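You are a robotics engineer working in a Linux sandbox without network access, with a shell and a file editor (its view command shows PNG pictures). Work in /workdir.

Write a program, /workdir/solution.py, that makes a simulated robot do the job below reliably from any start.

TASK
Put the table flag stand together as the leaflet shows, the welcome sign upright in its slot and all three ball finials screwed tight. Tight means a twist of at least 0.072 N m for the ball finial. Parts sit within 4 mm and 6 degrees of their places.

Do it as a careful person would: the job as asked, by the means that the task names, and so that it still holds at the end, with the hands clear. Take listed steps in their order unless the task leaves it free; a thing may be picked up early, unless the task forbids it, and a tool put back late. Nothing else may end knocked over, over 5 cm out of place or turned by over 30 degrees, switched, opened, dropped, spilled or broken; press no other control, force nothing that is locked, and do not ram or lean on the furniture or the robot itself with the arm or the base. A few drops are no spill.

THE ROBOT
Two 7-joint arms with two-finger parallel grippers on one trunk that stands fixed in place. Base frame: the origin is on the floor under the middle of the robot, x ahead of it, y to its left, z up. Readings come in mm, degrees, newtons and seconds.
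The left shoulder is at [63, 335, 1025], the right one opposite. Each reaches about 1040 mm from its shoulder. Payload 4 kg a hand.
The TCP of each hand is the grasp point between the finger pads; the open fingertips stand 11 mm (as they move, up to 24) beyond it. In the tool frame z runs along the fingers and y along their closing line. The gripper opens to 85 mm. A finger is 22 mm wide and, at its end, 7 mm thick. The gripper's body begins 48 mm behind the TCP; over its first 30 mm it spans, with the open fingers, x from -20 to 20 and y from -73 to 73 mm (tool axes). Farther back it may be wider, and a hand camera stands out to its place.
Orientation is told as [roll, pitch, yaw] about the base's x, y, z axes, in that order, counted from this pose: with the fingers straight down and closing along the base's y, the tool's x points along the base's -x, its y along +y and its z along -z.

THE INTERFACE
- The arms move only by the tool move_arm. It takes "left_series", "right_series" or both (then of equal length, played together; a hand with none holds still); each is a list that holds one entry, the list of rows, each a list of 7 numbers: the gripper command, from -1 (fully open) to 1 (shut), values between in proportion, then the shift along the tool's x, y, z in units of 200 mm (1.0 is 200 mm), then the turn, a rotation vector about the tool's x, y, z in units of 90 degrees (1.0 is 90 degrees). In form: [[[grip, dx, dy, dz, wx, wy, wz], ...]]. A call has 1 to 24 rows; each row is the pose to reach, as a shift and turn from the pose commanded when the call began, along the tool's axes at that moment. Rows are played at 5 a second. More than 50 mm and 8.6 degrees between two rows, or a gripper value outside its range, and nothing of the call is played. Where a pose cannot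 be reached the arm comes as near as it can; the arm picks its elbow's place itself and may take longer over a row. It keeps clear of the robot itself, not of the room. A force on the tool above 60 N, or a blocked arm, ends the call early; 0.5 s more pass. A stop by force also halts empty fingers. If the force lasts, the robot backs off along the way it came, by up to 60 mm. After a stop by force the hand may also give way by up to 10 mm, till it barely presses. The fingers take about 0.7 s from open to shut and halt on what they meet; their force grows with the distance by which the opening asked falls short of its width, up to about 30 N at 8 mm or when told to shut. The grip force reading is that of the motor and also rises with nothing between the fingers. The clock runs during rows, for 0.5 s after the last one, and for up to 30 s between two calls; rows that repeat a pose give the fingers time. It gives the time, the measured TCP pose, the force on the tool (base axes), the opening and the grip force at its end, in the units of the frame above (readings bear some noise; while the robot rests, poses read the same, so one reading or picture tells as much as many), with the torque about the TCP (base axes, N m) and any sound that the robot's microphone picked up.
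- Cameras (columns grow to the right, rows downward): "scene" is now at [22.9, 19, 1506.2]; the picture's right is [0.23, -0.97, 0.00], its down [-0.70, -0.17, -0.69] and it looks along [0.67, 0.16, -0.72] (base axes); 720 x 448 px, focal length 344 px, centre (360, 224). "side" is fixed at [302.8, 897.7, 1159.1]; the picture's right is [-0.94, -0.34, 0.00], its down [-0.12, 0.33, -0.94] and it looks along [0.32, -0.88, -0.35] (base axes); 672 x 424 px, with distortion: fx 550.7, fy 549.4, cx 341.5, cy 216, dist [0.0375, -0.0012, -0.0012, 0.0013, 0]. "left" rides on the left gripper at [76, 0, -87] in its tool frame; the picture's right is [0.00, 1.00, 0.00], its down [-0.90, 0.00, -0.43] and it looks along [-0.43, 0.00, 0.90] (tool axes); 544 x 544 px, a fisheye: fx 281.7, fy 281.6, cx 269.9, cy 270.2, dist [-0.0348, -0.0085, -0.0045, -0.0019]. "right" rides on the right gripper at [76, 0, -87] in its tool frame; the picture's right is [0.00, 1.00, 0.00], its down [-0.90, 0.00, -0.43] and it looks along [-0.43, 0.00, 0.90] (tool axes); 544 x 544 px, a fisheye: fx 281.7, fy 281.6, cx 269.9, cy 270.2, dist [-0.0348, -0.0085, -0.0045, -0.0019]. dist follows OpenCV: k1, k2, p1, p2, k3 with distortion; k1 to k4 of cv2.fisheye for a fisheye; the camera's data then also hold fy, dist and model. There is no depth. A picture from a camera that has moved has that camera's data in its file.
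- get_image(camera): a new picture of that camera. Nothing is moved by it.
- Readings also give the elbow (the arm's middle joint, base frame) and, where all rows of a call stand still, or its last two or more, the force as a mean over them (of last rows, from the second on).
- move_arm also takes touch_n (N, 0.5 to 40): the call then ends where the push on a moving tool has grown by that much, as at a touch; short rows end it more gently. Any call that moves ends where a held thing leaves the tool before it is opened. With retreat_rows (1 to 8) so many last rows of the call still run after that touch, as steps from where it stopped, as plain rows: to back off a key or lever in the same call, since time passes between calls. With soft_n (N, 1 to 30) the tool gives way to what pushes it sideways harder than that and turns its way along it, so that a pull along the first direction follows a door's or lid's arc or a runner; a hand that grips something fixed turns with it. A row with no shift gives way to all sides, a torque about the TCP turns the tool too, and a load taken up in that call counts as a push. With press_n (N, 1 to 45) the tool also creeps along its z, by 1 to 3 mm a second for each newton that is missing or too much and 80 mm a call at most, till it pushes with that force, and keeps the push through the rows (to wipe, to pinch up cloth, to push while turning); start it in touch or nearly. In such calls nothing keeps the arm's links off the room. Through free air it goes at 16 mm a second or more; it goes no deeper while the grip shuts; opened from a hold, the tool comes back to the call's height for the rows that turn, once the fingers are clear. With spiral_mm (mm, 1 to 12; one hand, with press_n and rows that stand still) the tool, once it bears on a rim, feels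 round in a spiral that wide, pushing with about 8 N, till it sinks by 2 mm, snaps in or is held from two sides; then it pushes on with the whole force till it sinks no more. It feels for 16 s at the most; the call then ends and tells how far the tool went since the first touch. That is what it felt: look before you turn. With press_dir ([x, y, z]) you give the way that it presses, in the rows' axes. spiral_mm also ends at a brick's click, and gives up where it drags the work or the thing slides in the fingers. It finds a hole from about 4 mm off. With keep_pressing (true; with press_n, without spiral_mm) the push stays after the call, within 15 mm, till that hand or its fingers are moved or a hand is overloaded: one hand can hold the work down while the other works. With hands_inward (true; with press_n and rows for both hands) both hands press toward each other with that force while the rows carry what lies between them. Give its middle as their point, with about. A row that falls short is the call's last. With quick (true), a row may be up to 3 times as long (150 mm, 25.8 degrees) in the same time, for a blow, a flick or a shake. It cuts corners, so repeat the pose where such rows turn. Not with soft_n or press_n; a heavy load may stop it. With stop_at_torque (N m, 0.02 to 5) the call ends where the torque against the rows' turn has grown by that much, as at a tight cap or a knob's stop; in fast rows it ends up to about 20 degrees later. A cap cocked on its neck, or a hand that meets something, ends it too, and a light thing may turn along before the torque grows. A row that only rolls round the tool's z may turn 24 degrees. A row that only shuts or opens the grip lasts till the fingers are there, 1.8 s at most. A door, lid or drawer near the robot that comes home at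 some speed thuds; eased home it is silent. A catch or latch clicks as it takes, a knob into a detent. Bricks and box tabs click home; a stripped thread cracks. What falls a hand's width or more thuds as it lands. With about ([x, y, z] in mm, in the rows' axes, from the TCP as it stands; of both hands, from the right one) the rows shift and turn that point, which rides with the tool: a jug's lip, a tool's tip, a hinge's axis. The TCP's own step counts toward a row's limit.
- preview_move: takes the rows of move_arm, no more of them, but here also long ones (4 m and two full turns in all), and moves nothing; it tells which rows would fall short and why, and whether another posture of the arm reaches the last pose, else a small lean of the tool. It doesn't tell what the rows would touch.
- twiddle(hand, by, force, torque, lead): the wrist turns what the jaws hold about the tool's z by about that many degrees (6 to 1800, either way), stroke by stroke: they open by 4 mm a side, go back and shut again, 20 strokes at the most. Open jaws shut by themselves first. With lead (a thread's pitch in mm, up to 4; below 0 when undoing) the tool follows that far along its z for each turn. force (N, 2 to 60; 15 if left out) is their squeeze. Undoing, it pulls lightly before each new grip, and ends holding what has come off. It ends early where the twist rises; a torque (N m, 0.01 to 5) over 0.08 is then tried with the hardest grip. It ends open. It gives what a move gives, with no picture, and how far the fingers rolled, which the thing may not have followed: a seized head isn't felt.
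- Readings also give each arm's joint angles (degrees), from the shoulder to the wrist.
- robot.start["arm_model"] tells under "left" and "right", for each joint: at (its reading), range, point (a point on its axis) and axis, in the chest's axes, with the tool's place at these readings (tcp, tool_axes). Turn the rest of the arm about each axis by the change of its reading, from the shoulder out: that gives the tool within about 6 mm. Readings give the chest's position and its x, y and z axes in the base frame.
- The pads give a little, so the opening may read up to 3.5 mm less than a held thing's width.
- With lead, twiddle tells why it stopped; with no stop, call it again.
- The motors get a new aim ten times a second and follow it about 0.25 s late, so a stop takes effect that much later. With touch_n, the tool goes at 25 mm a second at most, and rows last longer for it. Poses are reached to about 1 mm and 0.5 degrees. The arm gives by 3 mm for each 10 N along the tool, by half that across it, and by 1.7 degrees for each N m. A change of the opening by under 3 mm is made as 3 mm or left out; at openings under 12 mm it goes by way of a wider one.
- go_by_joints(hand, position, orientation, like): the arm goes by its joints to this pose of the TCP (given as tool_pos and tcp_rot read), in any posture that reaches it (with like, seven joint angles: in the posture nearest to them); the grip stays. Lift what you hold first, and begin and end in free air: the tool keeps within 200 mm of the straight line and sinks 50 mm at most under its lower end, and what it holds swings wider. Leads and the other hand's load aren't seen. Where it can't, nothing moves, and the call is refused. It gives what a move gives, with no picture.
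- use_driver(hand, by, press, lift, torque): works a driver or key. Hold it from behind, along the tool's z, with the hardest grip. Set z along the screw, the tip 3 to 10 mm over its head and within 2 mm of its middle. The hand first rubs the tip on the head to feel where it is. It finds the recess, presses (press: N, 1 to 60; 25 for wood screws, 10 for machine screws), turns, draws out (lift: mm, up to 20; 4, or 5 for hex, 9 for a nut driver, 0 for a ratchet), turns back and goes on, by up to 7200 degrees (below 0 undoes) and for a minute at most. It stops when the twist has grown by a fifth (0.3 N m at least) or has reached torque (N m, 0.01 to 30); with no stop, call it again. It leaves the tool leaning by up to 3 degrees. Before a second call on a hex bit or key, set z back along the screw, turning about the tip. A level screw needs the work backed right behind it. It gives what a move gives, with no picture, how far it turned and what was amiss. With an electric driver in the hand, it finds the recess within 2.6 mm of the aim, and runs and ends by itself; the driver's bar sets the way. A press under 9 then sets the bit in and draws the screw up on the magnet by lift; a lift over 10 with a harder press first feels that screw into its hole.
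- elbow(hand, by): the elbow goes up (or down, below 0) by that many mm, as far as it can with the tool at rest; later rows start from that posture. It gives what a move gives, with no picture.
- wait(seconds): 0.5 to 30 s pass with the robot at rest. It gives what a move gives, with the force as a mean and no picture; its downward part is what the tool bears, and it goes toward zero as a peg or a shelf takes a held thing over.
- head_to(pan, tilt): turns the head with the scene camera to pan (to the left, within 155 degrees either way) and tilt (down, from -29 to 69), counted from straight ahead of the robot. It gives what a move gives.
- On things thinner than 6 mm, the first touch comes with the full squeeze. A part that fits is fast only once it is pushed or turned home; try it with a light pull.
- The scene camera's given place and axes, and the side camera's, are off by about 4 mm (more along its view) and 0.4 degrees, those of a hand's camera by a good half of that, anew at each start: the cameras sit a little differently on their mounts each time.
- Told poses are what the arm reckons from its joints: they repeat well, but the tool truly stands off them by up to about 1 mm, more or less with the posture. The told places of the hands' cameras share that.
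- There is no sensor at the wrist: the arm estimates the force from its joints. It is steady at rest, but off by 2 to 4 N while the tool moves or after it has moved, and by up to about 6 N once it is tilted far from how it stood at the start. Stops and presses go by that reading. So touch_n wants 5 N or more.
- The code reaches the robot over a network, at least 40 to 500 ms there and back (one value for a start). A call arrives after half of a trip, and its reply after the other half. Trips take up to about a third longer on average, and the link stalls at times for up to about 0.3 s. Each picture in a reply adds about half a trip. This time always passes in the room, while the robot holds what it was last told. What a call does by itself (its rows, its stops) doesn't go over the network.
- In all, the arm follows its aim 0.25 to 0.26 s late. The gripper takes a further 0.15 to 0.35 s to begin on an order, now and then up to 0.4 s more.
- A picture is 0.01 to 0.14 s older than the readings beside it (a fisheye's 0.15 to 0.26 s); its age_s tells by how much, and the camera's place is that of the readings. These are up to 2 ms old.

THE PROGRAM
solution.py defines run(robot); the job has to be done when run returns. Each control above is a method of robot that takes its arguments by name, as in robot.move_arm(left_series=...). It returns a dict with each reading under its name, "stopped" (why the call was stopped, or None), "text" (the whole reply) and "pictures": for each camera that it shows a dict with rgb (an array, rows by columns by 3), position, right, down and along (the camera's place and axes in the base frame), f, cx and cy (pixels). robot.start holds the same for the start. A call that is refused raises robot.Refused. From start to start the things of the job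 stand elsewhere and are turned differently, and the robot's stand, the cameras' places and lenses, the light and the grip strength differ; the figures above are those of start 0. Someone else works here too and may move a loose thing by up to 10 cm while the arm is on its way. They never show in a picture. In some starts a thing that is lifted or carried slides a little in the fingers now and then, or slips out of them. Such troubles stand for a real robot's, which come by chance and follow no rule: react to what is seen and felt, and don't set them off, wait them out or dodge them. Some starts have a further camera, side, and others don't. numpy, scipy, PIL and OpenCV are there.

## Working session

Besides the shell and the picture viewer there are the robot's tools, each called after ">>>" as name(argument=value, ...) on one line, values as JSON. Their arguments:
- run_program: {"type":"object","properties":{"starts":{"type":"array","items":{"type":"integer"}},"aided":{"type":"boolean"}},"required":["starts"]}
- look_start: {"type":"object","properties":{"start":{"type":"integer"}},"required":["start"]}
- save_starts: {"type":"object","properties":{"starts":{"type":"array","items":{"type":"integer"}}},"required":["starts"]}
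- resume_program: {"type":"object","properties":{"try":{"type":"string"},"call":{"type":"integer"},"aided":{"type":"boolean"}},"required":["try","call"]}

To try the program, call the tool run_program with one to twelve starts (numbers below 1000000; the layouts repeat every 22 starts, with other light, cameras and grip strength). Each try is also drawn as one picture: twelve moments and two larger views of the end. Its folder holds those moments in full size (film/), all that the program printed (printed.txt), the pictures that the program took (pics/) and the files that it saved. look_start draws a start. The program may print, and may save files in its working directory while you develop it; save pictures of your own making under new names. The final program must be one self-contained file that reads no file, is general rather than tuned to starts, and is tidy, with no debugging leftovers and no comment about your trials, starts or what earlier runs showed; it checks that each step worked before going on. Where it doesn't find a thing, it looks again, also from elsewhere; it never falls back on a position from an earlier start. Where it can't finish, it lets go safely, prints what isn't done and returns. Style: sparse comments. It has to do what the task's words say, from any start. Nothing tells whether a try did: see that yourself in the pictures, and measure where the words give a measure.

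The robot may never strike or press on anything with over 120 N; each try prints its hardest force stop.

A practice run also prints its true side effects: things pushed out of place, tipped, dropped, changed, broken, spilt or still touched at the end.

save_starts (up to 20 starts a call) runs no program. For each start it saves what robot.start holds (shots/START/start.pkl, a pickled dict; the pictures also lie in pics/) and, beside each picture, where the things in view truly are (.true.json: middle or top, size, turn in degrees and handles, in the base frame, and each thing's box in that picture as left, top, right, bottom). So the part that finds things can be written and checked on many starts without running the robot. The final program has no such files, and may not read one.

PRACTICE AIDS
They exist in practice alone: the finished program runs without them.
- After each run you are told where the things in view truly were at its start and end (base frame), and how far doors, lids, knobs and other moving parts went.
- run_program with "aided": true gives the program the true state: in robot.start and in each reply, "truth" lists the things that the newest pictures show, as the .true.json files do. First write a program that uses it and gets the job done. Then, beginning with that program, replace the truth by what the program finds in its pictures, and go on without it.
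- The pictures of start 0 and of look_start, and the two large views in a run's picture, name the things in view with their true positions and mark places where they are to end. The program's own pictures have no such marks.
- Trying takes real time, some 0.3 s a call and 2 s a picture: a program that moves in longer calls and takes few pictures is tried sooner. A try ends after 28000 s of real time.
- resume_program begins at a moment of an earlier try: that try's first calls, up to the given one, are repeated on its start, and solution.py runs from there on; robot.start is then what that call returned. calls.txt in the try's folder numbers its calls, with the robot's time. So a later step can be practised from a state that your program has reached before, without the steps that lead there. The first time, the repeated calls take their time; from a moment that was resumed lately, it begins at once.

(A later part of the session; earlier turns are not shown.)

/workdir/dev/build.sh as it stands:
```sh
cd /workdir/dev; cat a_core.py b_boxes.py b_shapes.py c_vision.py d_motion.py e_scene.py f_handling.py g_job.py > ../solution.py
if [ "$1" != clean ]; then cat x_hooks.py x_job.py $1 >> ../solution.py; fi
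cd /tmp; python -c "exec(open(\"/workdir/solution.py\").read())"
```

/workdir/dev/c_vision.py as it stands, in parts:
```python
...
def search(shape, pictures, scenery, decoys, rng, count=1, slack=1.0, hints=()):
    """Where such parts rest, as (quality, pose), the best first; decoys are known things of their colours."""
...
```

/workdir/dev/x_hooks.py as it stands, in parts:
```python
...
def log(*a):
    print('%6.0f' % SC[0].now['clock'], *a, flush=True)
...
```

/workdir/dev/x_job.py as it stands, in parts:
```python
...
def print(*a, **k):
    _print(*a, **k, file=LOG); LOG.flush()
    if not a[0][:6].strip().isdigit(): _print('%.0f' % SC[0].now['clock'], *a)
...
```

>>> run_program(starts=[44,45,46,47,48,49,50,51,52,53,56,21], aided=true)

```text
start 44: the program ran to its end; ended at 1139 s after 581 calls; force stops 0; side effects: none; picture: runs/028_start44/film.png
truly, at the start (base frame, mm): flag stand base middle [752.0, 181.0, 755.0], turned -94.0 degrees; short mast middle [585.0, 360.0, 816.0], turned 0.0 degrees; pink flag middle [557.0, 260.0, 767.0], turned 175.0 degrees; tall mast middle [725.0, 360.0, 833.0], turned 0.0 degrees; red flag middle [637.0, -78.0, 755.0], turned 66.0 degrees; short mast middle [655.0, 360.0, 816.0], turned 0.0 degrees; white flag middle [782.0, 5.0, 767.0], turned -96.0 degrees; welcome sign middle [628.0, 130.0, 766.0], turned -122.0 degrees; ball finial middle [532.0, 214.0, 749.0], turned -94.0 degrees; ball finial middle [636.0, 435.0, 749.0], turned -5.0 degrees; ball finial middle [544.0, 155.0, 749.0], turned -127.0 degrees; mast holder middle [655.0, 360.0, 754.0], turned -90.0 degrees; flag holder middle [694.0, -45.0, 761.0], turned -96.0 degrees; sign holder middle [628.0, 130.0, 748.0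], turned -122.0 degrees
truly, at the end (base frame, mm): flag stand base middle [752.0, 181.0, 755.0], turned -94.0 degrees; short mast middle [773.0, 270.0, 818.0], turned 60.0 degrees; pink flag middle [796.0, 243.0, 851.0], turned -49.0 degrees; tall mast middle [766.0, 181.0, 835.0], turned -26.0 degrees; red flag middle [790.0, 154.0, 886.0], turned -48.0 degrees; short mast middle [760.0, 91.0, 818.0], turned -33.0 degrees; white flag middle [782.0, 5.0, 767.0], turned -96.0 degrees; welcome sign middle [728.0, 183.0, 766.0], turned 86.0 degrees; ball finial middle [532.0, 214.0, 749.0], turned -94.0 degrees; ball finial middle [636.0, 435.0, 749.0], turned -5.0 degrees; ball finial middle [544.0, 155.0, 749.0], turned -127.0 degrees; sign holder middle [628.0, 130.0, 748.0], turned -122.0 degrees; flag holder middle [694.0, -45.0, 761.0], turned -96.0 degrees; leaflet middle [964.0, 70.0, 873.0], turned -97.0 degrees; mast holder middle [655.0, 360.0, 754.0], turned -90.0 degrees
581 Could not put the white flag on: there is no grasp for the white flag
632 Could not put the white flag on: there is no grasp for the white flag
773 Could not put the white flag on: there is no grasp for the white flag
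812 Could not put the white flag on: there is no grasp for the white flag
951 Could not put the white flag on: there is no grasp for the white flag
992 Could not put the white flag on: there is no grasp for the white flag
1030 Could not put the white flag on: there is no grasp for the white flag
1138 stopped early
1138 cpu 73 pictures 128

start 45: the program ran to its end; ended at 2157 s after 1070 calls; force stops 0; side effects: none; picture: runs/028_start45/film.png
truly, at the start (base frame, mm): flag stand base middle [738.0, 81.0, 755.0], turned -94.0 degrees; short mast middle [641.0, 335.0, 816.0], turned -23.0 degrees; pink flag middle [713.0, -205.0, 781.0], turned 168.0 degrees; tall mast middle [770.0, 281.0, 833.0], turned -23.0 degrees; red flag middle [635.0, -247.0, 767.0], turned -160.0 degrees; short mast middle [705.0, 308.0, 816.0], turned -23.0 degrees; white flag middle [584.0, -15.0, 767.0], turned 155.0 degrees; welcome sign middle [630.0, 100.0, 766.0], turned -90.0 degrees; ball finial middle [576.0, 132.0, 749.0], turned -37.0 degrees; ball finial middle [654.0, -40.0, 749.0], turned 133.0 degrees; ball finial middle [641.0, 203.0, 749.0], turned 46.0 degrees; flag holder middle [754.0, -187.0, 761.0], turned -99.0 degrees
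truly, at the end (base frame, mm): flag stand base middle [738.0, 81.0, 755.0], turned -93.0 degrees; short mast middle [748.0, -9.0, 818.0], turned -19.0 degrees; pink flag middle [756.0, 136.0, 851.0], turned -94.0 degrees; tall mast middle [753.0, 80.0, 835.0], turned -31.0 degrees; red flag middle [751.0, 45.0, 886.0], turned -93.0 degrees; short mast middle [758.0, 170.0, 818.0], turned 24.0 degrees; white flag middle [745.0, -44.0, 851.0], turned -94.0 degrees; welcome sign middle [714.0, 82.0, 766.0], turned -93.0 degrees; ball finial middle [753.0, 80.0, 929.0], turned 96.0 degrees; ball finial middle [758.0, 170.0, 894.0], turned 94.0 degrees; ball finial middle [748.0, -9.0, 894.0], turned -174.0 degrees; mast holder middle [705.0, 307.0, 754.0], turned -113.0 degrees
2156 The flag stand is together.
2156 cpu 88 pictures 236

start 46: the program ran to its end; ended at 2085 s after 1055 calls; force stops 0; side effects: none; picture: runs/028_start46/film.png
truly, at the start (base frame, mm): flag stand base middle [742.0, 93.0, 755.0], turned -82.0 degrees; short mast middle [551.0, 339.0, 816.0], turned 0.0 degrees; pink flag middle [734.0, -124.0, 781.0], turned -19.0 degrees; tall mast middle [691.0, 338.0, 833.0], turned 0.0 degrees; red flag middle [659.0, 25.0, 767.0], turned 94.0 degrees; short mast middle [621.0, 339.0, 816.0], turned 0.0 degrees; white flag middle [606.0, -198.0, 767.0], turned 4.0 degrees; welcome sign middle [617.0, 114.0, 766.0], turned -83.0 degrees; ball finial middle [533.0, 108.0, 749.0], turned 148.0 degrees; ball finial middle [810.0, -78.0, 749.0], turned 57.0 degrees; ball finial middle [674.0, 249.0, 749.0], turned 93.0 degrees; flag holder middle [655.0, -113.0, 761.0], turned -90.0 degrees; mast holder middle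 [621.0, 339.0, 754.0], turned -90.0 degrees; sign holder middle [617.0, 114.0, 748.0], turned -83.0 degrees
truly, at the end (base frame, mm): flag stand base middle [742.0, 93.0, 755.0], turned -82.0 degrees; short mast middle [745.0, 184.0, 818.0], turned -87.0 degrees; pink flag middle [750.0, 149.0, 851.0], turned -82.0 degrees; tall mast middle [757.0, 95.0, 835.0], turned -127.0 degrees; red flag middle [762.0, 60.0, 886.0], turned -83.0 degrees; short mast middle [768.0, 6.0, 818.0], turned -63.0 degrees; white flag middle [773.0, -29.0, 851.0], turned -83.0 degrees; welcome sign middle [718.0, 89.0, 766.0], turned 97.0 degrees; ball finial middle [768.0, 6.0, 894.0], turned 73.0 degrees; ball finial middle [757.0, 95.0, 929.0], turned 104.0 degrees; ball finial middle [745.0, 184.0, 894.0], turned 60.0 degrees; mast holder middle [621.0, 339.0, 754.0], turned -90.0 degrees
2084 The flag stand is together.
2084 cpu 91 pictures 228

start 47: the program ran to its end; ended at 2130 s after 1078 calls; force stops 0; side effects: none; picture: runs/028_start47/film.png
truly, at the start (base frame, mm): flag stand base middle [737.0, 83.0, 755.0], turned -96.0 degrees; short mast middle [620.0, 363.0, 816.0], turned -10.0 degrees; pink flag middle [530.0, 190.0, 767.0], turned 142.0 degrees; tall mast middle [758.0, 338.0, 833.0], turned -10.0 degrees; red flag middle [638.0, -129.0, 781.0], turned -95.0 degrees; short mast middle [689.0, 350.0, 816.0], turned -10.0 degrees; white flag middle [595.0, -35.0, 767.0], turned -20.0 degrees; welcome sign middle [612.0, 131.0, 766.0], turned -98.0 degrees; ball finial middle [627.0, 251.0, 749.0], turned 50.0 degrees; ball finial middle [723.0, 241.0, 749.0], turned -98.0 degrees; ball finial middle [553.0, 47.0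, 749.0], turned -53.0 degrees; sign holder middle [612.0, 131.0, 748.0], turned -98.0 degrees; mast holder middle [689.0, 350.0, 754.0], turned -100.0 degrees; flag holder middle [641.0, -127.0, 761.0], turned -90.0 degrees
truly, at the end (base frame, mm): flag stand base middle [707.0, 83.0, 755.0], turned -102.0 degrees; short mast middle [702.0, -7.0, 818.0], turned -120.0 degrees; pink flag middle [732.0, 135.0, 851.0], turned -102.0 degrees; tall mast middle [721.0, 80.0, 835.0], turned -19.0 degrees; red flag middle [714.0, 46.0, 886.0], turned -102.0 degrees; short mast middle [739.0, 169.0, 818.0], turned -162.0 degrees; white flag middle [695.0, -41.0, 851.0], turned -102.0 degrees; welcome sign middle [683.0, 89.0, 766.0], turned -102.0 degrees; ball finial middle [721.0, 80.0, 929.0], turned 144.0 degrees; ball finial middle [702.0, -7.0, 894.0], turned 122.0 degrees; ball finial middle [739.0, 169.0, 894.0], turned 102.0 degrees; mast holder middle [689.0, 350.0, 754.0], turned -100.0 degrees
220 Could not put the sign in its slot: the base isn't where it was
2130 The flag stand is together.
2130 cpu 103 pictures 237

start 48: the program ran to its end; ended at 2133 s after 1072 calls; force stops 0; side effects: none; picture: runs/028_start48/film.png
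truly, at the start (base frame, mm): flag stand base middle [739.0, 78.0, 755.0], turned -94.0 degrees; short mast middle [576.0, 373.0, 816.0], turned -15.0 degrees; pink flag middle [544.0, -4.0, 767.0], turned -7.0 degrees; tall mast middle [711.0, 337.0, 833.0], turned -15.0 degrees; red flag middle [537.0, 179.0, 767.0], turned 11.0 degrees; short mast middle [644.0, 355.0, 816.0], turned -15.0 degrees; white flag middle [779.0, -168.0, 744.0], turned -77.0 degrees; welcome sign middle [652.0, 144.0, 766.0], turned -94.0 degrees; ball finial middle [630.0, -6.0, 749.0], turned -6.0 degrees; ball finial middle [739.0, 262.0, 749.0], turned -140.0 degrees; ball finial middle [541.0, 248.0, 749.0], turned -159.0 degrees; flag holder middle [639.0, -138.0, 761.0], turned -83.0 degrees; sign holder middle [652.0, 144.0, 748.0], turned -94.0 degrees; mast holder middle [644.0, 355.0, 754.0], turned -105.0 degrees
truly, at the end (base frame, mm): flag stand base middle [739.0, 78.0, 755.0], turned -94.0 degrees; short mast middle [760.0, 167.0, 818.0], turned -72.0 degrees; pink flag middle [757.0, 132.0, 851.0], turned -94.0 degrees; tall mast middle [754.0, 77.0, 835.0], turned 4.0 degrees; red flag middle [752.0, 43.0, 886.0], turned -93.0 degrees; short mast middle [747.0, -13.0, 818.0], turned -135.0 degrees; white flag middle [745.0, -48.0, 851.0], turned -94.0 degrees; welcome sign middle [715.0, 79.0, 766.0], turned -94.0 degrees; ball finial middle [760.0, 167.0, 894.0], turned 79.0 degrees; ball finial middle [747.0, -13.0, 894.0], turned 120.0 degrees; ball finial middle [754.0, 77.0, 929.0], turned 83.0 degrees; mast holder middle [644.0, 355.0, 754.0], turned -105.0 degrees
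540 Could not set a mast: the tall mast has moved
2133 The flag stand is together.
2133 cpu 79 pictures 228

start 49: the program ran to its end; ended at 2182 s after 1086 calls; force stops 0; side effects: none; picture: runs/028_start49/film.png
truly, at the start (base frame, mm): flag stand base middle [714.0, 102.0, 755.0], turned -89.0 degrees; short mast middle [558.0, 332.0, 816.0], turned -3.0 degrees; pink flag middle [661.0, -138.0, 781.0], turned -96.0 degrees; tall mast middle [698.0, 325.0, 833.0], turned -3.0 degrees; red flag middle [788.0, 88.0, 767.0], turned 92.0 degrees; short mast middle [628.0, 328.0, 816.0], turned -3.0 degrees; white flag middle [602.0, 133.0, 767.0], turned -71.0 degrees; welcome sign middle [635.0, 118.0, 766.0], turned -88.0 degrees; ball finial middle [562.0, 0.0, 749.0], turned -95.0 degrees; ball finial middle [590.0, 214.0, 749.0], turned -85.0 degrees; ball finial middle [531.0, 102.0, 749.0], turned -94.0 degrees; flag holder middle [668.0, -104.0, 761.0], turned -96.0 degrees; mast holder middle [628.0, 328.0, 754.0], turned -93.0 degrees; sign holder middle [635.0, 118.0, 748.0], turned -88.0 degrees
truly, at the end (base frame, mm): flag stand base middle [715.0, 102.0, 755.0], turned -89.0 degrees; short mast middle [727.0, 192.0, 818.0], turned -62.0 degrees; pink flag middle [728.0, 157.0, 851.0], turned -89.0 degrees; tall mast middle [729.0, 102.0, 835.0], turned -24.0 degrees; red flag middle [730.0, 67.0, 886.0], turned -89.0 degrees; short mast middle [731.0, 13.0, 818.0], turned 5.0 degrees; white flag middle [731.0, -22.0, 851.0], turned -89.0 degrees; welcome sign middle [690.0, 101.0, 766.0], turned 91.0 degrees; ball finial middle [729.0, 102.0, 929.0], turned 90.0 degrees; ball finial middle [731.0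, 13.0, 894.0], turned 85.0 degrees; ball finial middle [727.0, 192.0, 894.0], turned 82.0 degrees; mast holder middle [628.0, 328.0, 754.0], turned -93.0 degrees
2182 The flag stand is together.
2182 cpu 84 pictures 239

start 50: the program ran to its end; ended at 2164 s after 1076 calls; force stops 0; side effects: none; picture: runs/028_start50/film.png
truly, at the start (base frame, mm): flag stand base middle [718.0, 127.0, 755.0], turned -90.0 degrees; short mast middle [550.0, 327.0, 816.0], turned -4.0 degrees; pink flag middle [600.0, -134.0, 744.0], turned -105.0 degrees; tall mast middle [690.0, 318.0, 833.0], turned -4.0 degrees; red flag middle [697.0, -47.0, 767.0], turned 178.0 degrees; short mast middle [620.0, 323.0, 816.0], turned -4.0 degrees; white flag middle [756.0, -152.0, 781.0], turned 9.0 degrees; welcome sign middle [639.0, 94.0, 766.0], turned -90.0 degrees; ball finial middle [792.0, 240.0, 749.0], turned 56.0 degrees; ball finial middle [534.0, -92.0, 749.0], turned -56.0 degrees; ball finial middle [562.0, 190.0, 749.0], turned 4.0 degrees; flag holder middle [732.0, -169.0, 761.0], turned -102.0 degrees; sign holder middle [639.0, 94.0, 748.0], turned -90.0 degrees
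truly, at the end (base frame, mm): flag stand base middle [718.0, 127.0, 755.0], turned -90.0 degrees; short mast middle [733.0, 217.0, 818.0], turned -19.0 degrees; pink flag middle [733.0, 182.0, 851.0], turned -90.0 degrees; tall mast middle [733.0, 127.0, 835.0], turned 22.0 degrees; red flag middle [733.0, 92.0, 886.0], turned -91.0 degrees; short mast middle [732.0, 36.0, 818.0], turned -67.0 degrees; white flag middle [732.0, 1.0, 851.0], turned -90.0 degrees; welcome sign middle [693.0, 127.0, 766.0], turned 90.0 degrees; ball finial middle [733.0, 127.0, 929.0], turned 45.0 degrees; ball finial middle [732.0, 36.0, 894.0], turned 100.0 degrees; ball finial middle [733.0, 217.0, 894.0], turned 148.0 degrees; mast holder middle [620.0, 321.0, 754.0], turned -93.0 degrees
2164 The flag stand is together.
2164 cpu 98 pictures 234

start 51: the program ran to its end; ended at 2051 s after 1027 calls; force stops 0; side effects: none; picture: runs/028_start51/film.png
truly, at the start (base frame, mm): flag stand base middle [712.0, 164.0, 755.0], turned -95.0 degrees; short mast middle [672.0, 410.0, 816.0], turned 0.0 degrees; pink flag middle [803.0, 28.0, 767.0], turned -73.0 degrees; tall mast middle [812.0, 411.0, 833.0], turned 0.0 degrees; red flag middle [642.0, -217.0, 767.0], turned -60.0 degrees; short mast middle [742.0, 411.0, 816.0], turned 0.0 degrees; white flag middle [561.0, 7.0, 767.0], turned -6.0 degrees; welcome sign middle [592.0, 196.0, 766.0], turned -87.0 degrees; ball finial middle [625.0, 312.0, 749.0], turned 105.0 degrees; ball finial middle [536.0, 170.0, 749.0], turned -175.0 degrees; ball finial middle [551.0, 306.0, 749.0], turned -10.0 degrees; sign holder middle [592.0, 196.0, 748.0], turned -87.0 degrees; mast holder middle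 [742.0, 411.0, 754.0], turned -90.0 degrees
truly, at the end (base frame, mm): flag stand base middle [714.0, 165.0, 755.0], turned -96.0 degrees; short mast middle [737.0, 253.0, 818.0], turned -96.0 degrees; pink flag middle [733.0, 218.0, 851.0], turned -96.0 degrees; tall mast middle [728.0, 163.0, 835.0], turned -37.0 degrees; red flag middle [725.0, 129.0, 886.0], turned -96.0 degrees; short mast middle [719.0, 73.0, 818.0], turned -113.0 degrees; white flag middle [716.0, 39.0, 851.0], turned -96.0 degrees; welcome sign middle [690.0, 167.0, 766.0], turned -96.0 degrees; ball finial middle [737.0, 253.0, 894.0], turned 90.0 degrees; ball finial middle [719.0, 73.0, 894.0], turned 88.0 degrees; ball finial middle [728.0, 163.0, 929.0], turned 78.0 degrees; sign holder middle [592.0, 196.0, 748.0], turned -87.0 degrees; mast holder middle [742.0, 412.0, 754.0], turned -90.0 degrees
2051 The flag stand is together.
2051 cpu 80 pictures 229

start 52: the program ran to its end; ended at 2411 s after 1160 calls; force stops 0; side effects: none; picture: runs/028_start52/film.png
truly, at the start (base frame, mm): flag stand base middle [753.0, 43.0, 755.0], turned -101.0 degrees; short mast middle [552.0, 230.0, 816.0], turned 2.0 degrees; pink flag middle [562.0, -248.0, 767.0], turned -120.0 degrees; tall mast middle [692.0, 236.0, 833.0], turned 2.0 degrees; red flag middle [592.0, -119.0, 775.0], turned -68.0 degrees; short mast middle [622.0, 233.0, 816.0], turned 2.0 degrees; white flag middle [548.0, 44.0, 767.0], turned -136.0 degrees; welcome sign middle [645.0, 15.0, 766.0], turned -96.0 degrees; ball finial middle [728.0, 331.0, 749.0], turned 72.0 degrees; ball finial middle [547.0, 135.0, 749.0], turned -27.0 degrees; ball finial middle [634.0, 122.0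, 749.0], turned 13.0 degrees; flag holder middle [690.0, -212.0, 761.0], turned -95.0 degrees; mast holder middle [622.0, 233.0, 754.0], turned -88.0 degrees; sign holder middle [645.0, 15.0, 748.0], turned -96.0 degrees
truly, at the end (base frame, mm): flag stand base middle [753.0, 43.0, 755.0], turned -101.0 degrees; short mast middle [784.0, 129.0, 818.0], turned -4.0 degrees; pink flag middle [778.0, 95.0, 851.0], turned -100.0 degrees; tall mast middle [767.0, 40.0, 835.0], turned 8.0 degrees; red flag middle [760.0, 6.0, 886.0], turned -101.0 degrees; short mast middle [751.0, -48.0, 818.0], turned -132.0 degrees; white flag middle [744.0, -82.0, 851.0], turned -101.0 degrees; welcome sign middle [729.0, 48.0, 766.0], turned -100.0 degrees; ball finial middle [751.0, -48.0, 894.0], turned 64.0 degrees; ball finial middle [767.0, 40.0, 929.0], turned 63.0 degrees; ball finial middle [784.0, 129.0, 894.0], turned -149.0 degrees; mast holder middle [622.0, 233.0, 754.0], turned -88.0 degrees
629 Could not put the white flag on: the left arm finds no way there
1869 Could not put a finial on: stopped (left hand): the held thing left the tool; the commanded pose is now the measured one
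2410 The flag stand is together.
2410 cpu 104 pictures 256

start 53: the program ran to its end; ended at 2018 s after 1055 calls; force stops 0; side effects: none; picture: runs/028_start53/film.png
truly, at the start (base frame, mm): flag stand base middle [726.0, 119.0, 755.0], turned -90.0 degrees; short mast middle [546.0, 301.0, 816.0], turned -2.0 degrees; pink flag middle [669.0, 102.0, 755.0], turned 104.0 degrees; tall mast middle [686.0, 297.0, 833.0], turned -2.0 degrees; red flag middle [642.0, -165.0, 781.0], turned -90.0 degrees; short mast middle [616.0, 299.0, 816.0], turned -2.0 degrees; white flag middle [593.0, -15.0, 767.0], turned -173.0 degrees; welcome sign middle [615.0, 107.0, 766.0], turned -78.0 degrees; ball finial middle [569.0, 220.0, 749.0], turned -126.0 degrees; ball finial middle [544.0, 374.0, 749.0], turned 14.0 degrees; ball finial middle [520.0, 187.0, 749.0], turned -72.0 degrees; mast holder middle [616.0, 299.0, 754.0], turned -92.0 degrees; sign holder middle [615.0, 107.0, 748.0], turned -78.0 degrees; flag holder middle [698.0, -136.0, 761.0], turned -102.0 degrees
truly, at the end (base frame, mm): flag stand base middle [726.0, 119.0, 755.0], turned -90.0 degrees; short mast middle [740.0, 28.0, 818.0], turned -8.0 degrees; pink flag middle [741.0, 173.0, 851.0], turned -90.0 degrees; tall mast middle [740.0, 119.0, 835.0], turned -23.0 degrees; red flag middle [740.0, 84.0, 886.0], turned -90.0 degrees; short mast middle [741.0, 209.0, 818.0], turned -32.0 degrees; white flag middle [739.0, -6.0, 851.0], turned -91.0 degrees; welcome sign middle [701.0, 119.0, 766.0], turned -90.0 degrees; ball finial middle [740.0, 119.0, 929.0], turned 94.0 degrees; ball finial middle [741.0, 209.0, 894.0], turned -99.0 degrees; ball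 finial middle [740.0, 28.0, 894.0], turned 139.0 degrees; mast holder middle [616.0, 299.0, 754.0], turned -92.0 degrees
2018 The flag stand is together.
2018 cpu 91 pictures 227

start 56: the program ran to its end; ended at 3841 s after 1665 calls; force stops 0; side effects: flags finial0 on the floor; picture: runs/028_start56/film.png
truly, at the start (base frame, mm): flag stand base middle [706.0, -6.0, 755.0], turned 89.0 degrees; short mast middle [634.0, 201.0, 816.0], turned 29.0 degrees; pink flag middle [716.0, -293.0, 767.0], turned 3.0 degrees; tall mast middle [756.0, 269.0, 833.0], turned 29.0 degrees; red flag middle [591.0, -127.0, 744.0], turned 9.0 degrees; short mast middle [695.0, 235.0, 816.0], turned 29.0 degrees; white flag middle [756.0, -215.0, 781.0], turned 0.0 degrees; welcome sign middle [590.0, -32.0, 766.0], turned -102.0 degrees; ball finial middle [817.0, 109.0, 749.0], turned -84.0 degrees; ball finial middle [594.0, 116.0, 749.0], turned 62.0 degrees; ball finial middle [550.0, 240.0, 749.0], turned 43.0 degrees; flag holder middle [669.0, -206.0, 761.0], turned -87.0 degrees; mast holder middle [695.0, 235.0, 754.0], turned -61.0 degrees; sign holder middle [590.0, -32.0, 748.0], turned -102.0 degrees
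truly, at the end (base frame, mm): flag stand base middle [706.0, -6.0, 755.0], turned 89.0 degrees; short mast middle [689.0, -95.0, 818.0], turned 36.0 degrees; pink flag middle [721.0, -79.0, 851.0], turned 27.0 degrees; tall mast middle [692.0, -5.0, 835.0], turned 119.0 degrees; red flag middle [693.0, 30.0, 886.0], turned 88.0 degrees; short mast middle [694.0, 84.0, 818.0], turned 27.0 degrees; white flag middle [694.0, 119.0, 851.0], turned 88.0 degrees; welcome sign middle [730.0, -6.0, 766.0], turned -92.0 degrees; ball finial middle [906.0, 529.0, 9.0], turned 123.0 degrees; ball finial middle [694.0, 84.0, 894.0], turned -132.0 degrees; ball finial middle [692.0, -5.0, 929.0], turned -114.0 degrees; sign holder middle [589.0, -32.0, 748.0], turned -102.0 degrees; flag holder middle [669.0, -206.0, 761.0], turned -86.0 degrees; mast holder middle [695.0, 235.0, 754.0], turned -61.0 degrees
2399 Could not put a finial on: the ball finial isn't to be found
2778 Could not put a finial on: the ball finial isn't to be found
3094 Could not put a finial on: the ball finial isn't to be found
3499 Could not put a finial on: the ball finial isn't to be found
3811 Could not put a finial on: the ball finial isn't to be found
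3840 stopped early
3840 cpu 169 pictures 411

start 21: the program ran to its end; ended at 2155 s after 1109 calls; force stops 0; side effects: none; picture: runs/028_start21/film.png
truly, at the start (base frame, mm): flag stand base middle [733.0, 84.0, 755.0], turned 86.0 degrees; short mast middle [571.0, 294.0, 816.0], turned -1.0 degrees; pink flag middle [745.0, -206.0, 767.0], turned -36.0 degrees; tall mast middle [711.0, 290.0, 833.0], turned -1.0 degrees; red flag middle [602.0, -172.0, 754.0], turned 82.0 degrees; short mast middle [641.0, 292.0, 816.0], turned -1.0 degrees; white flag middle [630.0, -155.0, 760.0], turned 108.0 degrees; welcome sign middle [623.0, 169.0, 766.0], turned -87.0 degrees; ball finial middle [793.0, 257.0, 749.0], turned 148.0 degrees; ball finial middle [681.0, 372.0, 749.0], turned -142.0 degrees; ball finial middle [531.0, 46.0, 749.0], turned -132.0 degrees; sign holder middle [623.0, 169.0, 748.0], turned -87.0 degrees; flag holder middle [655.0, -112.0, 761.0], turned -90.0 degrees; mast holder middle [641.0, 292.0, 754.0], turned -91.0 degrees
truly, at the end (base frame, mm): flag stand base middle [733.0, 84.0, 755.0], turned 87.0 degrees; short mast middle [713.0, -5.0, 818.0], turned 52.0 degrees; pink flag middle [715.0, 30.0, 851.0], turned 86.0 degrees; tall mast middle [719.0, 85.0, 835.0], turned 99.0 degrees; red flag middle [721.0, 120.0, 886.0], turned 87.0 degrees; short mast middle [724.0, 175.0, 818.0], turned -6.0 degrees; white flag middle [726.0, 210.0, 851.0], turned 86.0 degrees; welcome sign middle [758.0, 83.0, 766.0], turned -93.0 degrees; ball finial middle [713.0, -5.0, 894.0], turned 139.0 degrees; ball finial middle [719.0, 85.0, 929.0], turned 146.0 degrees; ball finial middle [724.0, 175.0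, 894.0], turned 108.0 degrees; mast holder middle [641.0, 292.0, 754.0], turned -91.0 degrees
909 Could not put a finial on: the ball finial isn't where it was
2155 The flag stand is together.
2155 cpu 86 pictures 239
```

```bash
cd /workdir/dev; mkdir -p old28; cp [a-g]_*.py x_*.py old28/; sh build.sh clean; cd ../runs; ls 028_start45 | grep -v -E '^[pf][0-9]'; sed -n '/screw a finial tight/,/STEP..put a fin/p' 028_start45/log.txt | head -75 | grep -v inspect | cut -c1-200
```

```text
calls.txt
film
film.png
log.txt
pics
printed.txt
solution.py
   992 STEP ['screw a finial tight'] cpu 56
   992  screwing_plan ('right', array([ 40. ,  84.9, -35.1]), array([737.2,  -7.9, 803.6]), 'lean 80')
  1024  close_in left open 11.5 off [ 0.2  0.1 -0.2] F [2.1, 3.1, -0.3] | f50 p114 base 208/260 d[-1.3  0.8 -0.3] err [ 1.2 -0.1 -0.3] yaw -93/-93 tilt 0/0; short  45/59 d[-1.2  1.3  0. ] err [ 0.3 -0
  1038  close_in right open 17.2 off [-0.2 -1.1 -0.3] F [1.5, -1.2, -1.1] | f51 p115,116 base 142/218 64/77 d[-3.1 -0.2 -0.1] err [-1.8 -0.3 -0.1] yaw -93/-93 tilt 0/0; short  0/1 14/29 d[-2.3 -0.1 -0
  1038   left 4.76
  1038   left 4.76
  1045  twist -120 open 17.2/11.5 grip 20.5/20.6 F [-0.5, 0.1, -1.4] T [0.21, -0.24, 0.18] | F [0.7, 1.2, -0.5] T [-0.07, -0.2, -0.35]
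  1046   left 4.66
  1056  twist -120 open 17.6/11.5 grip 20.5/21.1 F [-1.1, -0.2, 0.2] T [0.29, -0.08, 0.29] | F [1.6, -0.1, 1.8] T [0.04, 0.21, -0.35]
  1057   left 4.46
  1068  twist -120 open 17.2/11.5 grip 21.0/20.7 F [0.1, 1.0, -0.8] T [0.06, 0.1, 0.18] | F [2.4, 0.4, 0.5] T [0.05, 0.01, -0.44]
  1069   left 4.12
  1079  twist -120 open 17.2/11.5 grip 20.6/20.8 F [-1.6, 0.2, 0.0] T [0.15, -0.02, 0.18] | F [2.6, -0.3, 1.2] T [0.0, 0.11, -0.23]
  1080   left 3.81
  1090  twist -120 open 17.6/11.5 grip 20.6/20.4 F [-1.3, 0.8, -1.6] T [0.05, -0.27, 0.29] | F [1.3, 1.3, 0.2] T [0.07, 0.02, -0.41]
  1091   left 3.48
  1102  twist -120 open 17.2/11.5 grip 20.5/20.7 F [-2.0, 1.1, -0.9] T [-0.1, -0.47, 0.12] | F [2.7, 0.7, 0.2] T [0.17, 0.01, -0.31]
  1103   left 3.17
  1112  twist -120 open 17.2/11.5 grip 20.7/20.9 F [-0.3, 0.7, 0.0] T [0.3, -0.17, 0.35] | F [-0.5, -0.9, 1.0] T [0.12, -0.08, -0.18]
  1114   left 2.86
  1124  twist -120 open 17.6/11.5 grip 20.5/21.0 F [-1.3, 0.7, -1.5] T [0.09, -0.14, 0.09] | F [1.5, -0.5, -0.1] T [0.2, 0.03, -0.27]
  1125   left 2.67
  1135  twist -120 open 17.6/11.5 grip 20.8/20.4 F [-1.1, -0.7, 0.0] T [0.19, -0.04, 0.18] | F [0.4, -0.1, -0.1] T [0.12, 0.05, -0.24]
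  1136   left 2.36
  1146  twist -120 open 17.2/11.5 grip 20.7/21.2 F [-1.3, -0.3, -0.7] T [0.11, -0.13, 0.28] | F [2.2, 0.1, 1.8] T [0.06, 0.41, -0.34]
  1148   left 2.02
  1158  twist -120 open 17.6/11.5 grip 21.3/20.7 F [-0.8, 0.7, -1.9] T [0.0, -0.19, 0.31] | F [1.7, -0.3, 0.3] T [0.08, 0.27, -0.36]
  1159   left 1.87
  1169  twist -120 open 17.6/11.2 grip 20.5/20.7 F [-1.5, 0.0, -0.8] T [0.11, -0.25, 0.27] | F [2.0, -0.6, -0.8] T [-0.02, 0.06, -0.1]
  1170   left 1.33
  1180  twist -120 open 17.6/11.2 grip 21.5/20.4 F [-0.7, -0.5, -0.5] T [0.12, -0.15, 0.22] | F [-0.7, 1.0, 2.1] T [-0.02, 0.3, -0.24]
  1182   left 1.14
  1192  twist -120 open 17.6/11.5 grip 20.8/21.0 F [-1.4, -0.6, -2.3] T [0.15, -0.17, 0.32] | F [2.2, 0.5, -0.5] T [0.02, -0.09, -0.31]
  1193   left 0.50
  1201  twist -50 open 17.6/11.2 grip 20.6/20.6 F [-0.4, -2.3, -2.9] T [0.33, -0.21, 0.23] | F [1.5, 2.3, 2.1] T [-0.03, 0.21, -0.29]
  1202   left 0.26
  1209  twist -50 open 17.6/11.2 grip 21.0/20.7 F [0.3, -1.8, -2.1] T [0.27, -0.18, 0.24] | F [0.9, 3.0, 0.5] T [-0.14, 0.0, -0.53]
  1210   left 0.21
  1216  twist -50 open 17.6/11.2 grip 20.9/20.3 F [1.6, -1.3, -1.0] T [0.12, -0.16, 0.22] | F [0.9, 2.5, -0.3] T [-0.17, -0.09, -0.51]
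  1218   left 0.16
  1224  twist -50 open 17.6/11.2 grip 20.8/20.9 F [1.7, -1.3, -1.7] T [0.28, -0.26, 0.29] | F [2.2, 1.8, -0.9] T [-0.11, -0.23, -0.45]
  1225   left 0.15
  1232  twist -50 open 17.6/11.2 grip 21.0/21.3 F [1.2, -0.5, -2.6] T [0.23, -0.34, 0.1] | F [0.7, 2.9, -1.4] T [0.0, -0.15, -0.57]
  1233   left 0.13
  1239  twist -50 open 17.2/11.2 grip 20.9/20.6 F [2.1, -1.0, -2.3] T [0.17, -0.24, 0.15] | F [1.0, 3.1, 2.0] T [0.05, 0.08, -0.5]
  1240   left 0.17
  1247  twist -50 open 17.6/11.2 grip 20.7/21.1 F [1.4, -1.1, -1.4] T [0.19, -0.01, 0.15] | F [2.3, 0.3, 0.4] T [0.02, -0.05, -0.26]
  1248   left 0.16
  1254  twist -50 open 17.6/11.2 grip 20.6/20.7 F [2.1, -1.5, -2.4] T [0.22, -0.27, 0.22] | F [-0.1, 1.8, -0.6] T [-0.07, -0.14, -0.45]
  1256   left 0.03
  1262  twist -50 open 17.6/11.2 grip 20.8/20.7 F [2.3, -1.2, -2.2] T [0.38, -0.12, 0.26] | F [0.7, 2.0, -1.2] T [-0.15, -0.25, -0.47]
```

View /workdir/runs/028_start45/film.png

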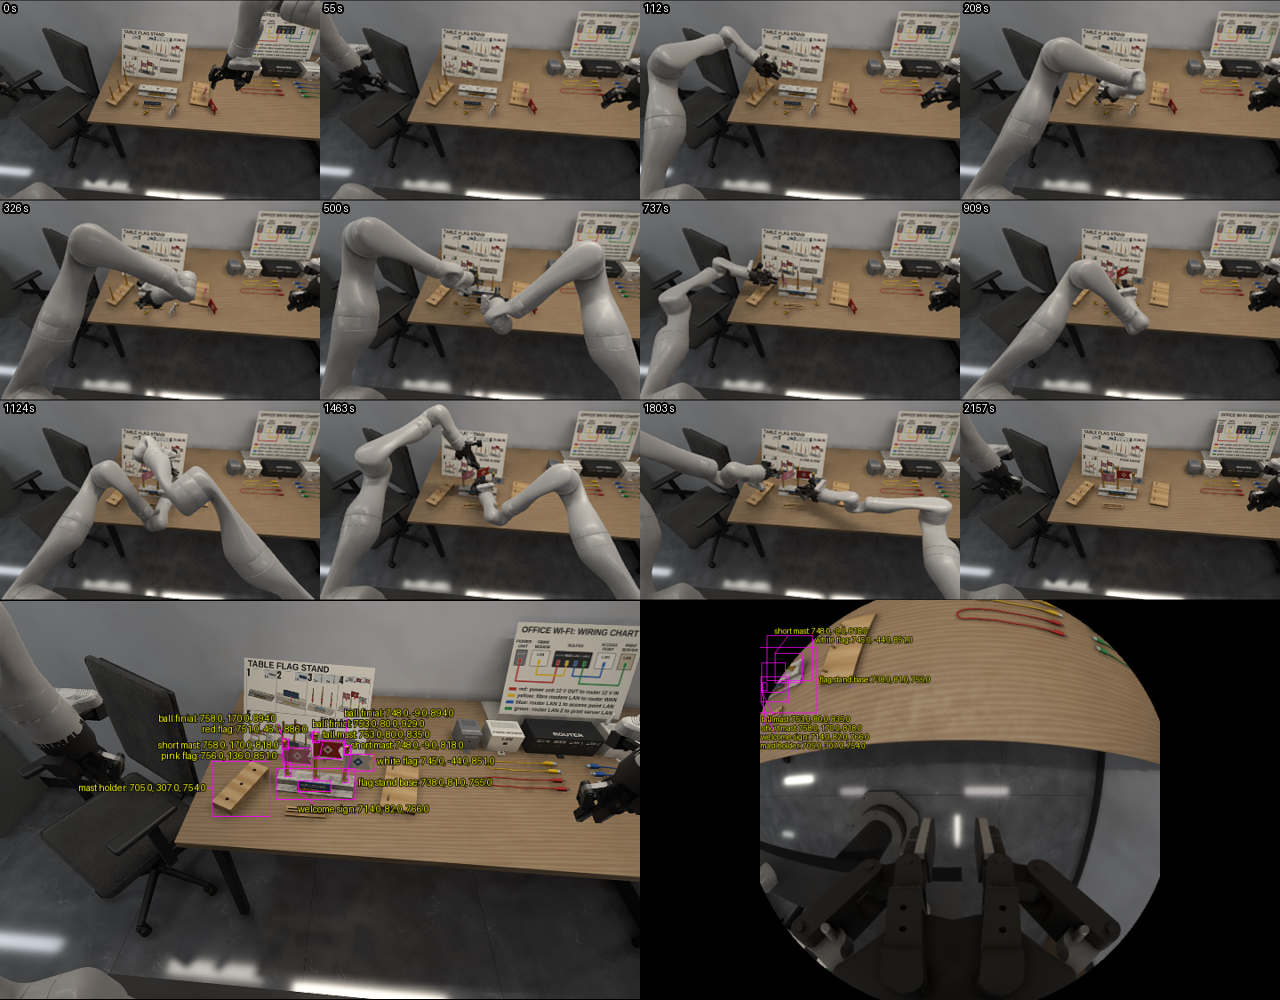

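```bash
cd /workdir/dev; cat > ttw.py <<'E'
import re,sys,glob,numpy as np
for D in sys.argv[1:]:
    blocks=open(D+'/log.txt').read().split('screwing_plan')[1:]; out=[]
    for b in blocks:
        b=b.split('STEP')[0]; rows=[]; L=b.split('\n')
        for i,l in enumerate(L):
            if ' twist ' in l:
                v=[eval(x) for x in re.findall(r'\[.*?\]',l)]; w=l.split(); op=float(w[4].split('/')[1]); g=float(w[6].split('/')[1])
                m=re.search(r'flag|pink f|red fl|white ',L[i+1]); y=re.findall(r'yaw (-?\d+)/(-?\d+)',L[i+1])
                if op<14: rows.append((float(w[2]),g,v[3][2],v[1][2],int(y[-1][1]) if y else 0))
        if not rows: continue
        r=np.array(rows); free=r[:8,2].mean(); sw=(np.diff(r[:,4])+180)%360-180
        out.append('n%d sum%.0f g%.0f dT %s swing %s'%(len(r),-r[:,0].sum(),r[:,1].mean(),(r[-5:,2]-free).round(2),sw[-5:].astype(int)))
    print(D[-2:],'\n   '.join(out))
E
python ttw.py /workdir/runs/028*; python - <<'E'
import cv2,numpy as np
ims=[cv2.resize(cv2.imread(f'/workdir/runs/028_start{s}/film.png')[720:840,190:430],None,fx=2.5,fy=2.5,interpolation=cv2.INTER_CUBIC) for s in (46,49)]
import glob
ps=[cv2.imread(sorted(glob.glob(f'/workdir/runs/028_start{s}/p???.jpg'))[-1]) for s in (46,49,21)]
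cv2.imwrite('/tmp/m.png',np.hstack(ps))
E
```

```text
21 n23 sum2387 g44 dT [-0.15 -0.23 -0.19 -0.15 -0.08] swing [ -1  -8 -27 -26 -27]
   n22 sum2182 g44 dT [-0.23 -0.18 -0.35 -0.25 -0.4 ] swing [ 0  0  0  1 -1]
   n26 sum2420 g44 dT [-0.23 -0.11 -0.38 -0.31 -0.33] swing [-14 -25 -35 -15 -19]
44 
45 n26 sum2280 g21 dT [-0.13 -0.15 -0.27 -0.35 -0.52] swing [  0   0   0 -21 -19]
   n24 sum2254 g21 dT [-0.06 -0.01  0.12  0.19  0.02] swing [  0  -1   0  -5 -35]
   n26 sum2316 g21 dT [ 0.07 -0.03 -0.09 -0.07 -0.1 ] swing [  0   0  -3  -8 -22]
46 n26 sum2235 g32 dT [-0.06  0.04  0.09 -0.12  0.03] swing [  0   0   0  -1 -24]
   n22 sum2250 g32 dT [ 0.14  0.26  0.13 -0.22 -0.34] swing [  1   0  -1  -1 -30]
   n23 sum2350 g32 dT [ 0.2  -0.19 -0.31 -0.14 -0.38] swing [  0  -1  -3 -22  -7]
47 n25 sum2249 g23 dT [-0.28 -0.34 -0.29 -0.11 -0.21] swing [  0   0   0 -12 -22]
   n23 sum2258 g23 dT [-0.2  -0.22 -0.13 -0.17 -0.16] swing [  0   0   0  -2 -30]
   n22 sum2291 g23 dT [-0.07  0.04  0.15  0.16 -0.05] swing [  0  -1  -1 -16 -18]
48 n19 sum2264 g39 dT [-0.04  0.09  0.11  0.07 -0.1 ] swing [  0   0   0   0 -48]
   n23 sum2245 g39 dT [ 0.15  0.16  0.09 -0.05 -0.16] swing [  0   0   0  -1 -29]
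   n24 sum2241 g39 dT [ 0.04  0.06  0.05 -0.09 -0.19] swing [  0   0   0   0 -28]
49 n22 sum2274 g40 dT [ 0.13  0.14 -0.03 -0.17 -0.08] swing [  0   0   0  -4 -28]
   n25 sum2329 g40 dT [ 0.01  0.01 -0.05 -0.06 -0.14] swing [  0   0 -20  -1 -33]
   n23 sum2291 g40 dT [-0.01  0.04 -0.07 -0.06 -0.09] swing [  0   0   0  -3 -29]
50 n22 sum2290 g40 dT [-0.22  0.15 -0.2  -0.35  0.01] swing [  0   0   0 -15 -35]
   n25 sum2293 g40 dT [-0.14  0.1  -0.09 -0.01 -0.15] swing [  0   0  -2 -14 -19]
   n22 sum2156 g40 dT [-0.06 -0.19 -0.1   0.05 -0.03] swing [0 0 0 1 0]
51 n26 sum2261 g26 dT [-0.16 -0.14 -0.1  -0.18  0.11] swing [  0   0   0  -3 -46]
   n23 sum2186 g26 dT [ 0.09  0.13  0.15  0.19 -0.08] swing [ 1  0  0  0 -1]
   n22 sum2300 g26 dT [ 0.31  0.22  0.   -0.03 -0.04] swing [  0   0  -2 -13 -18]
52 n23 sum2250 g40 dT [ 0.04 -0.02  0.23  0.05 -0.14] swing [  0  -1   0  -2 -35]
   n23 sum2270 g40 dT [ 0.   -0.33 -0.07 -0.24 -0.18] swing [  0   0   0 -11 -41]
   n21 sum2237 g40 dT [ 0.07  0.14 -0.07 -0.14 -0.04] swing [  0   0   0   0 -23]
53 n26 sum2248 g28 dT [-0.05  0.04 -0.11  0.03 -0.02] swing [  0   0  -1  -2 -30]
   n24 sum2270 g28 dT [-0.05 -0.11 -0.07  0.02 -0.09] swing [  0   0  -1 -18 -39]
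   n17 sum2004 g28 dT [ 0.07  0.22  0.14  0.06 -0.02] swing [0 0 0 0 0]
56 n16 sum2376 g28 dT [ 0.06  0.01 -0.1  -0.19 -0.33] swing [  0  -1   0 -22 -71]
   n23 sum2383 g28 dT [ 0.12  0.09  0.06  0.18 -0.09] swing [  0   0  -7 -34 -82]
```

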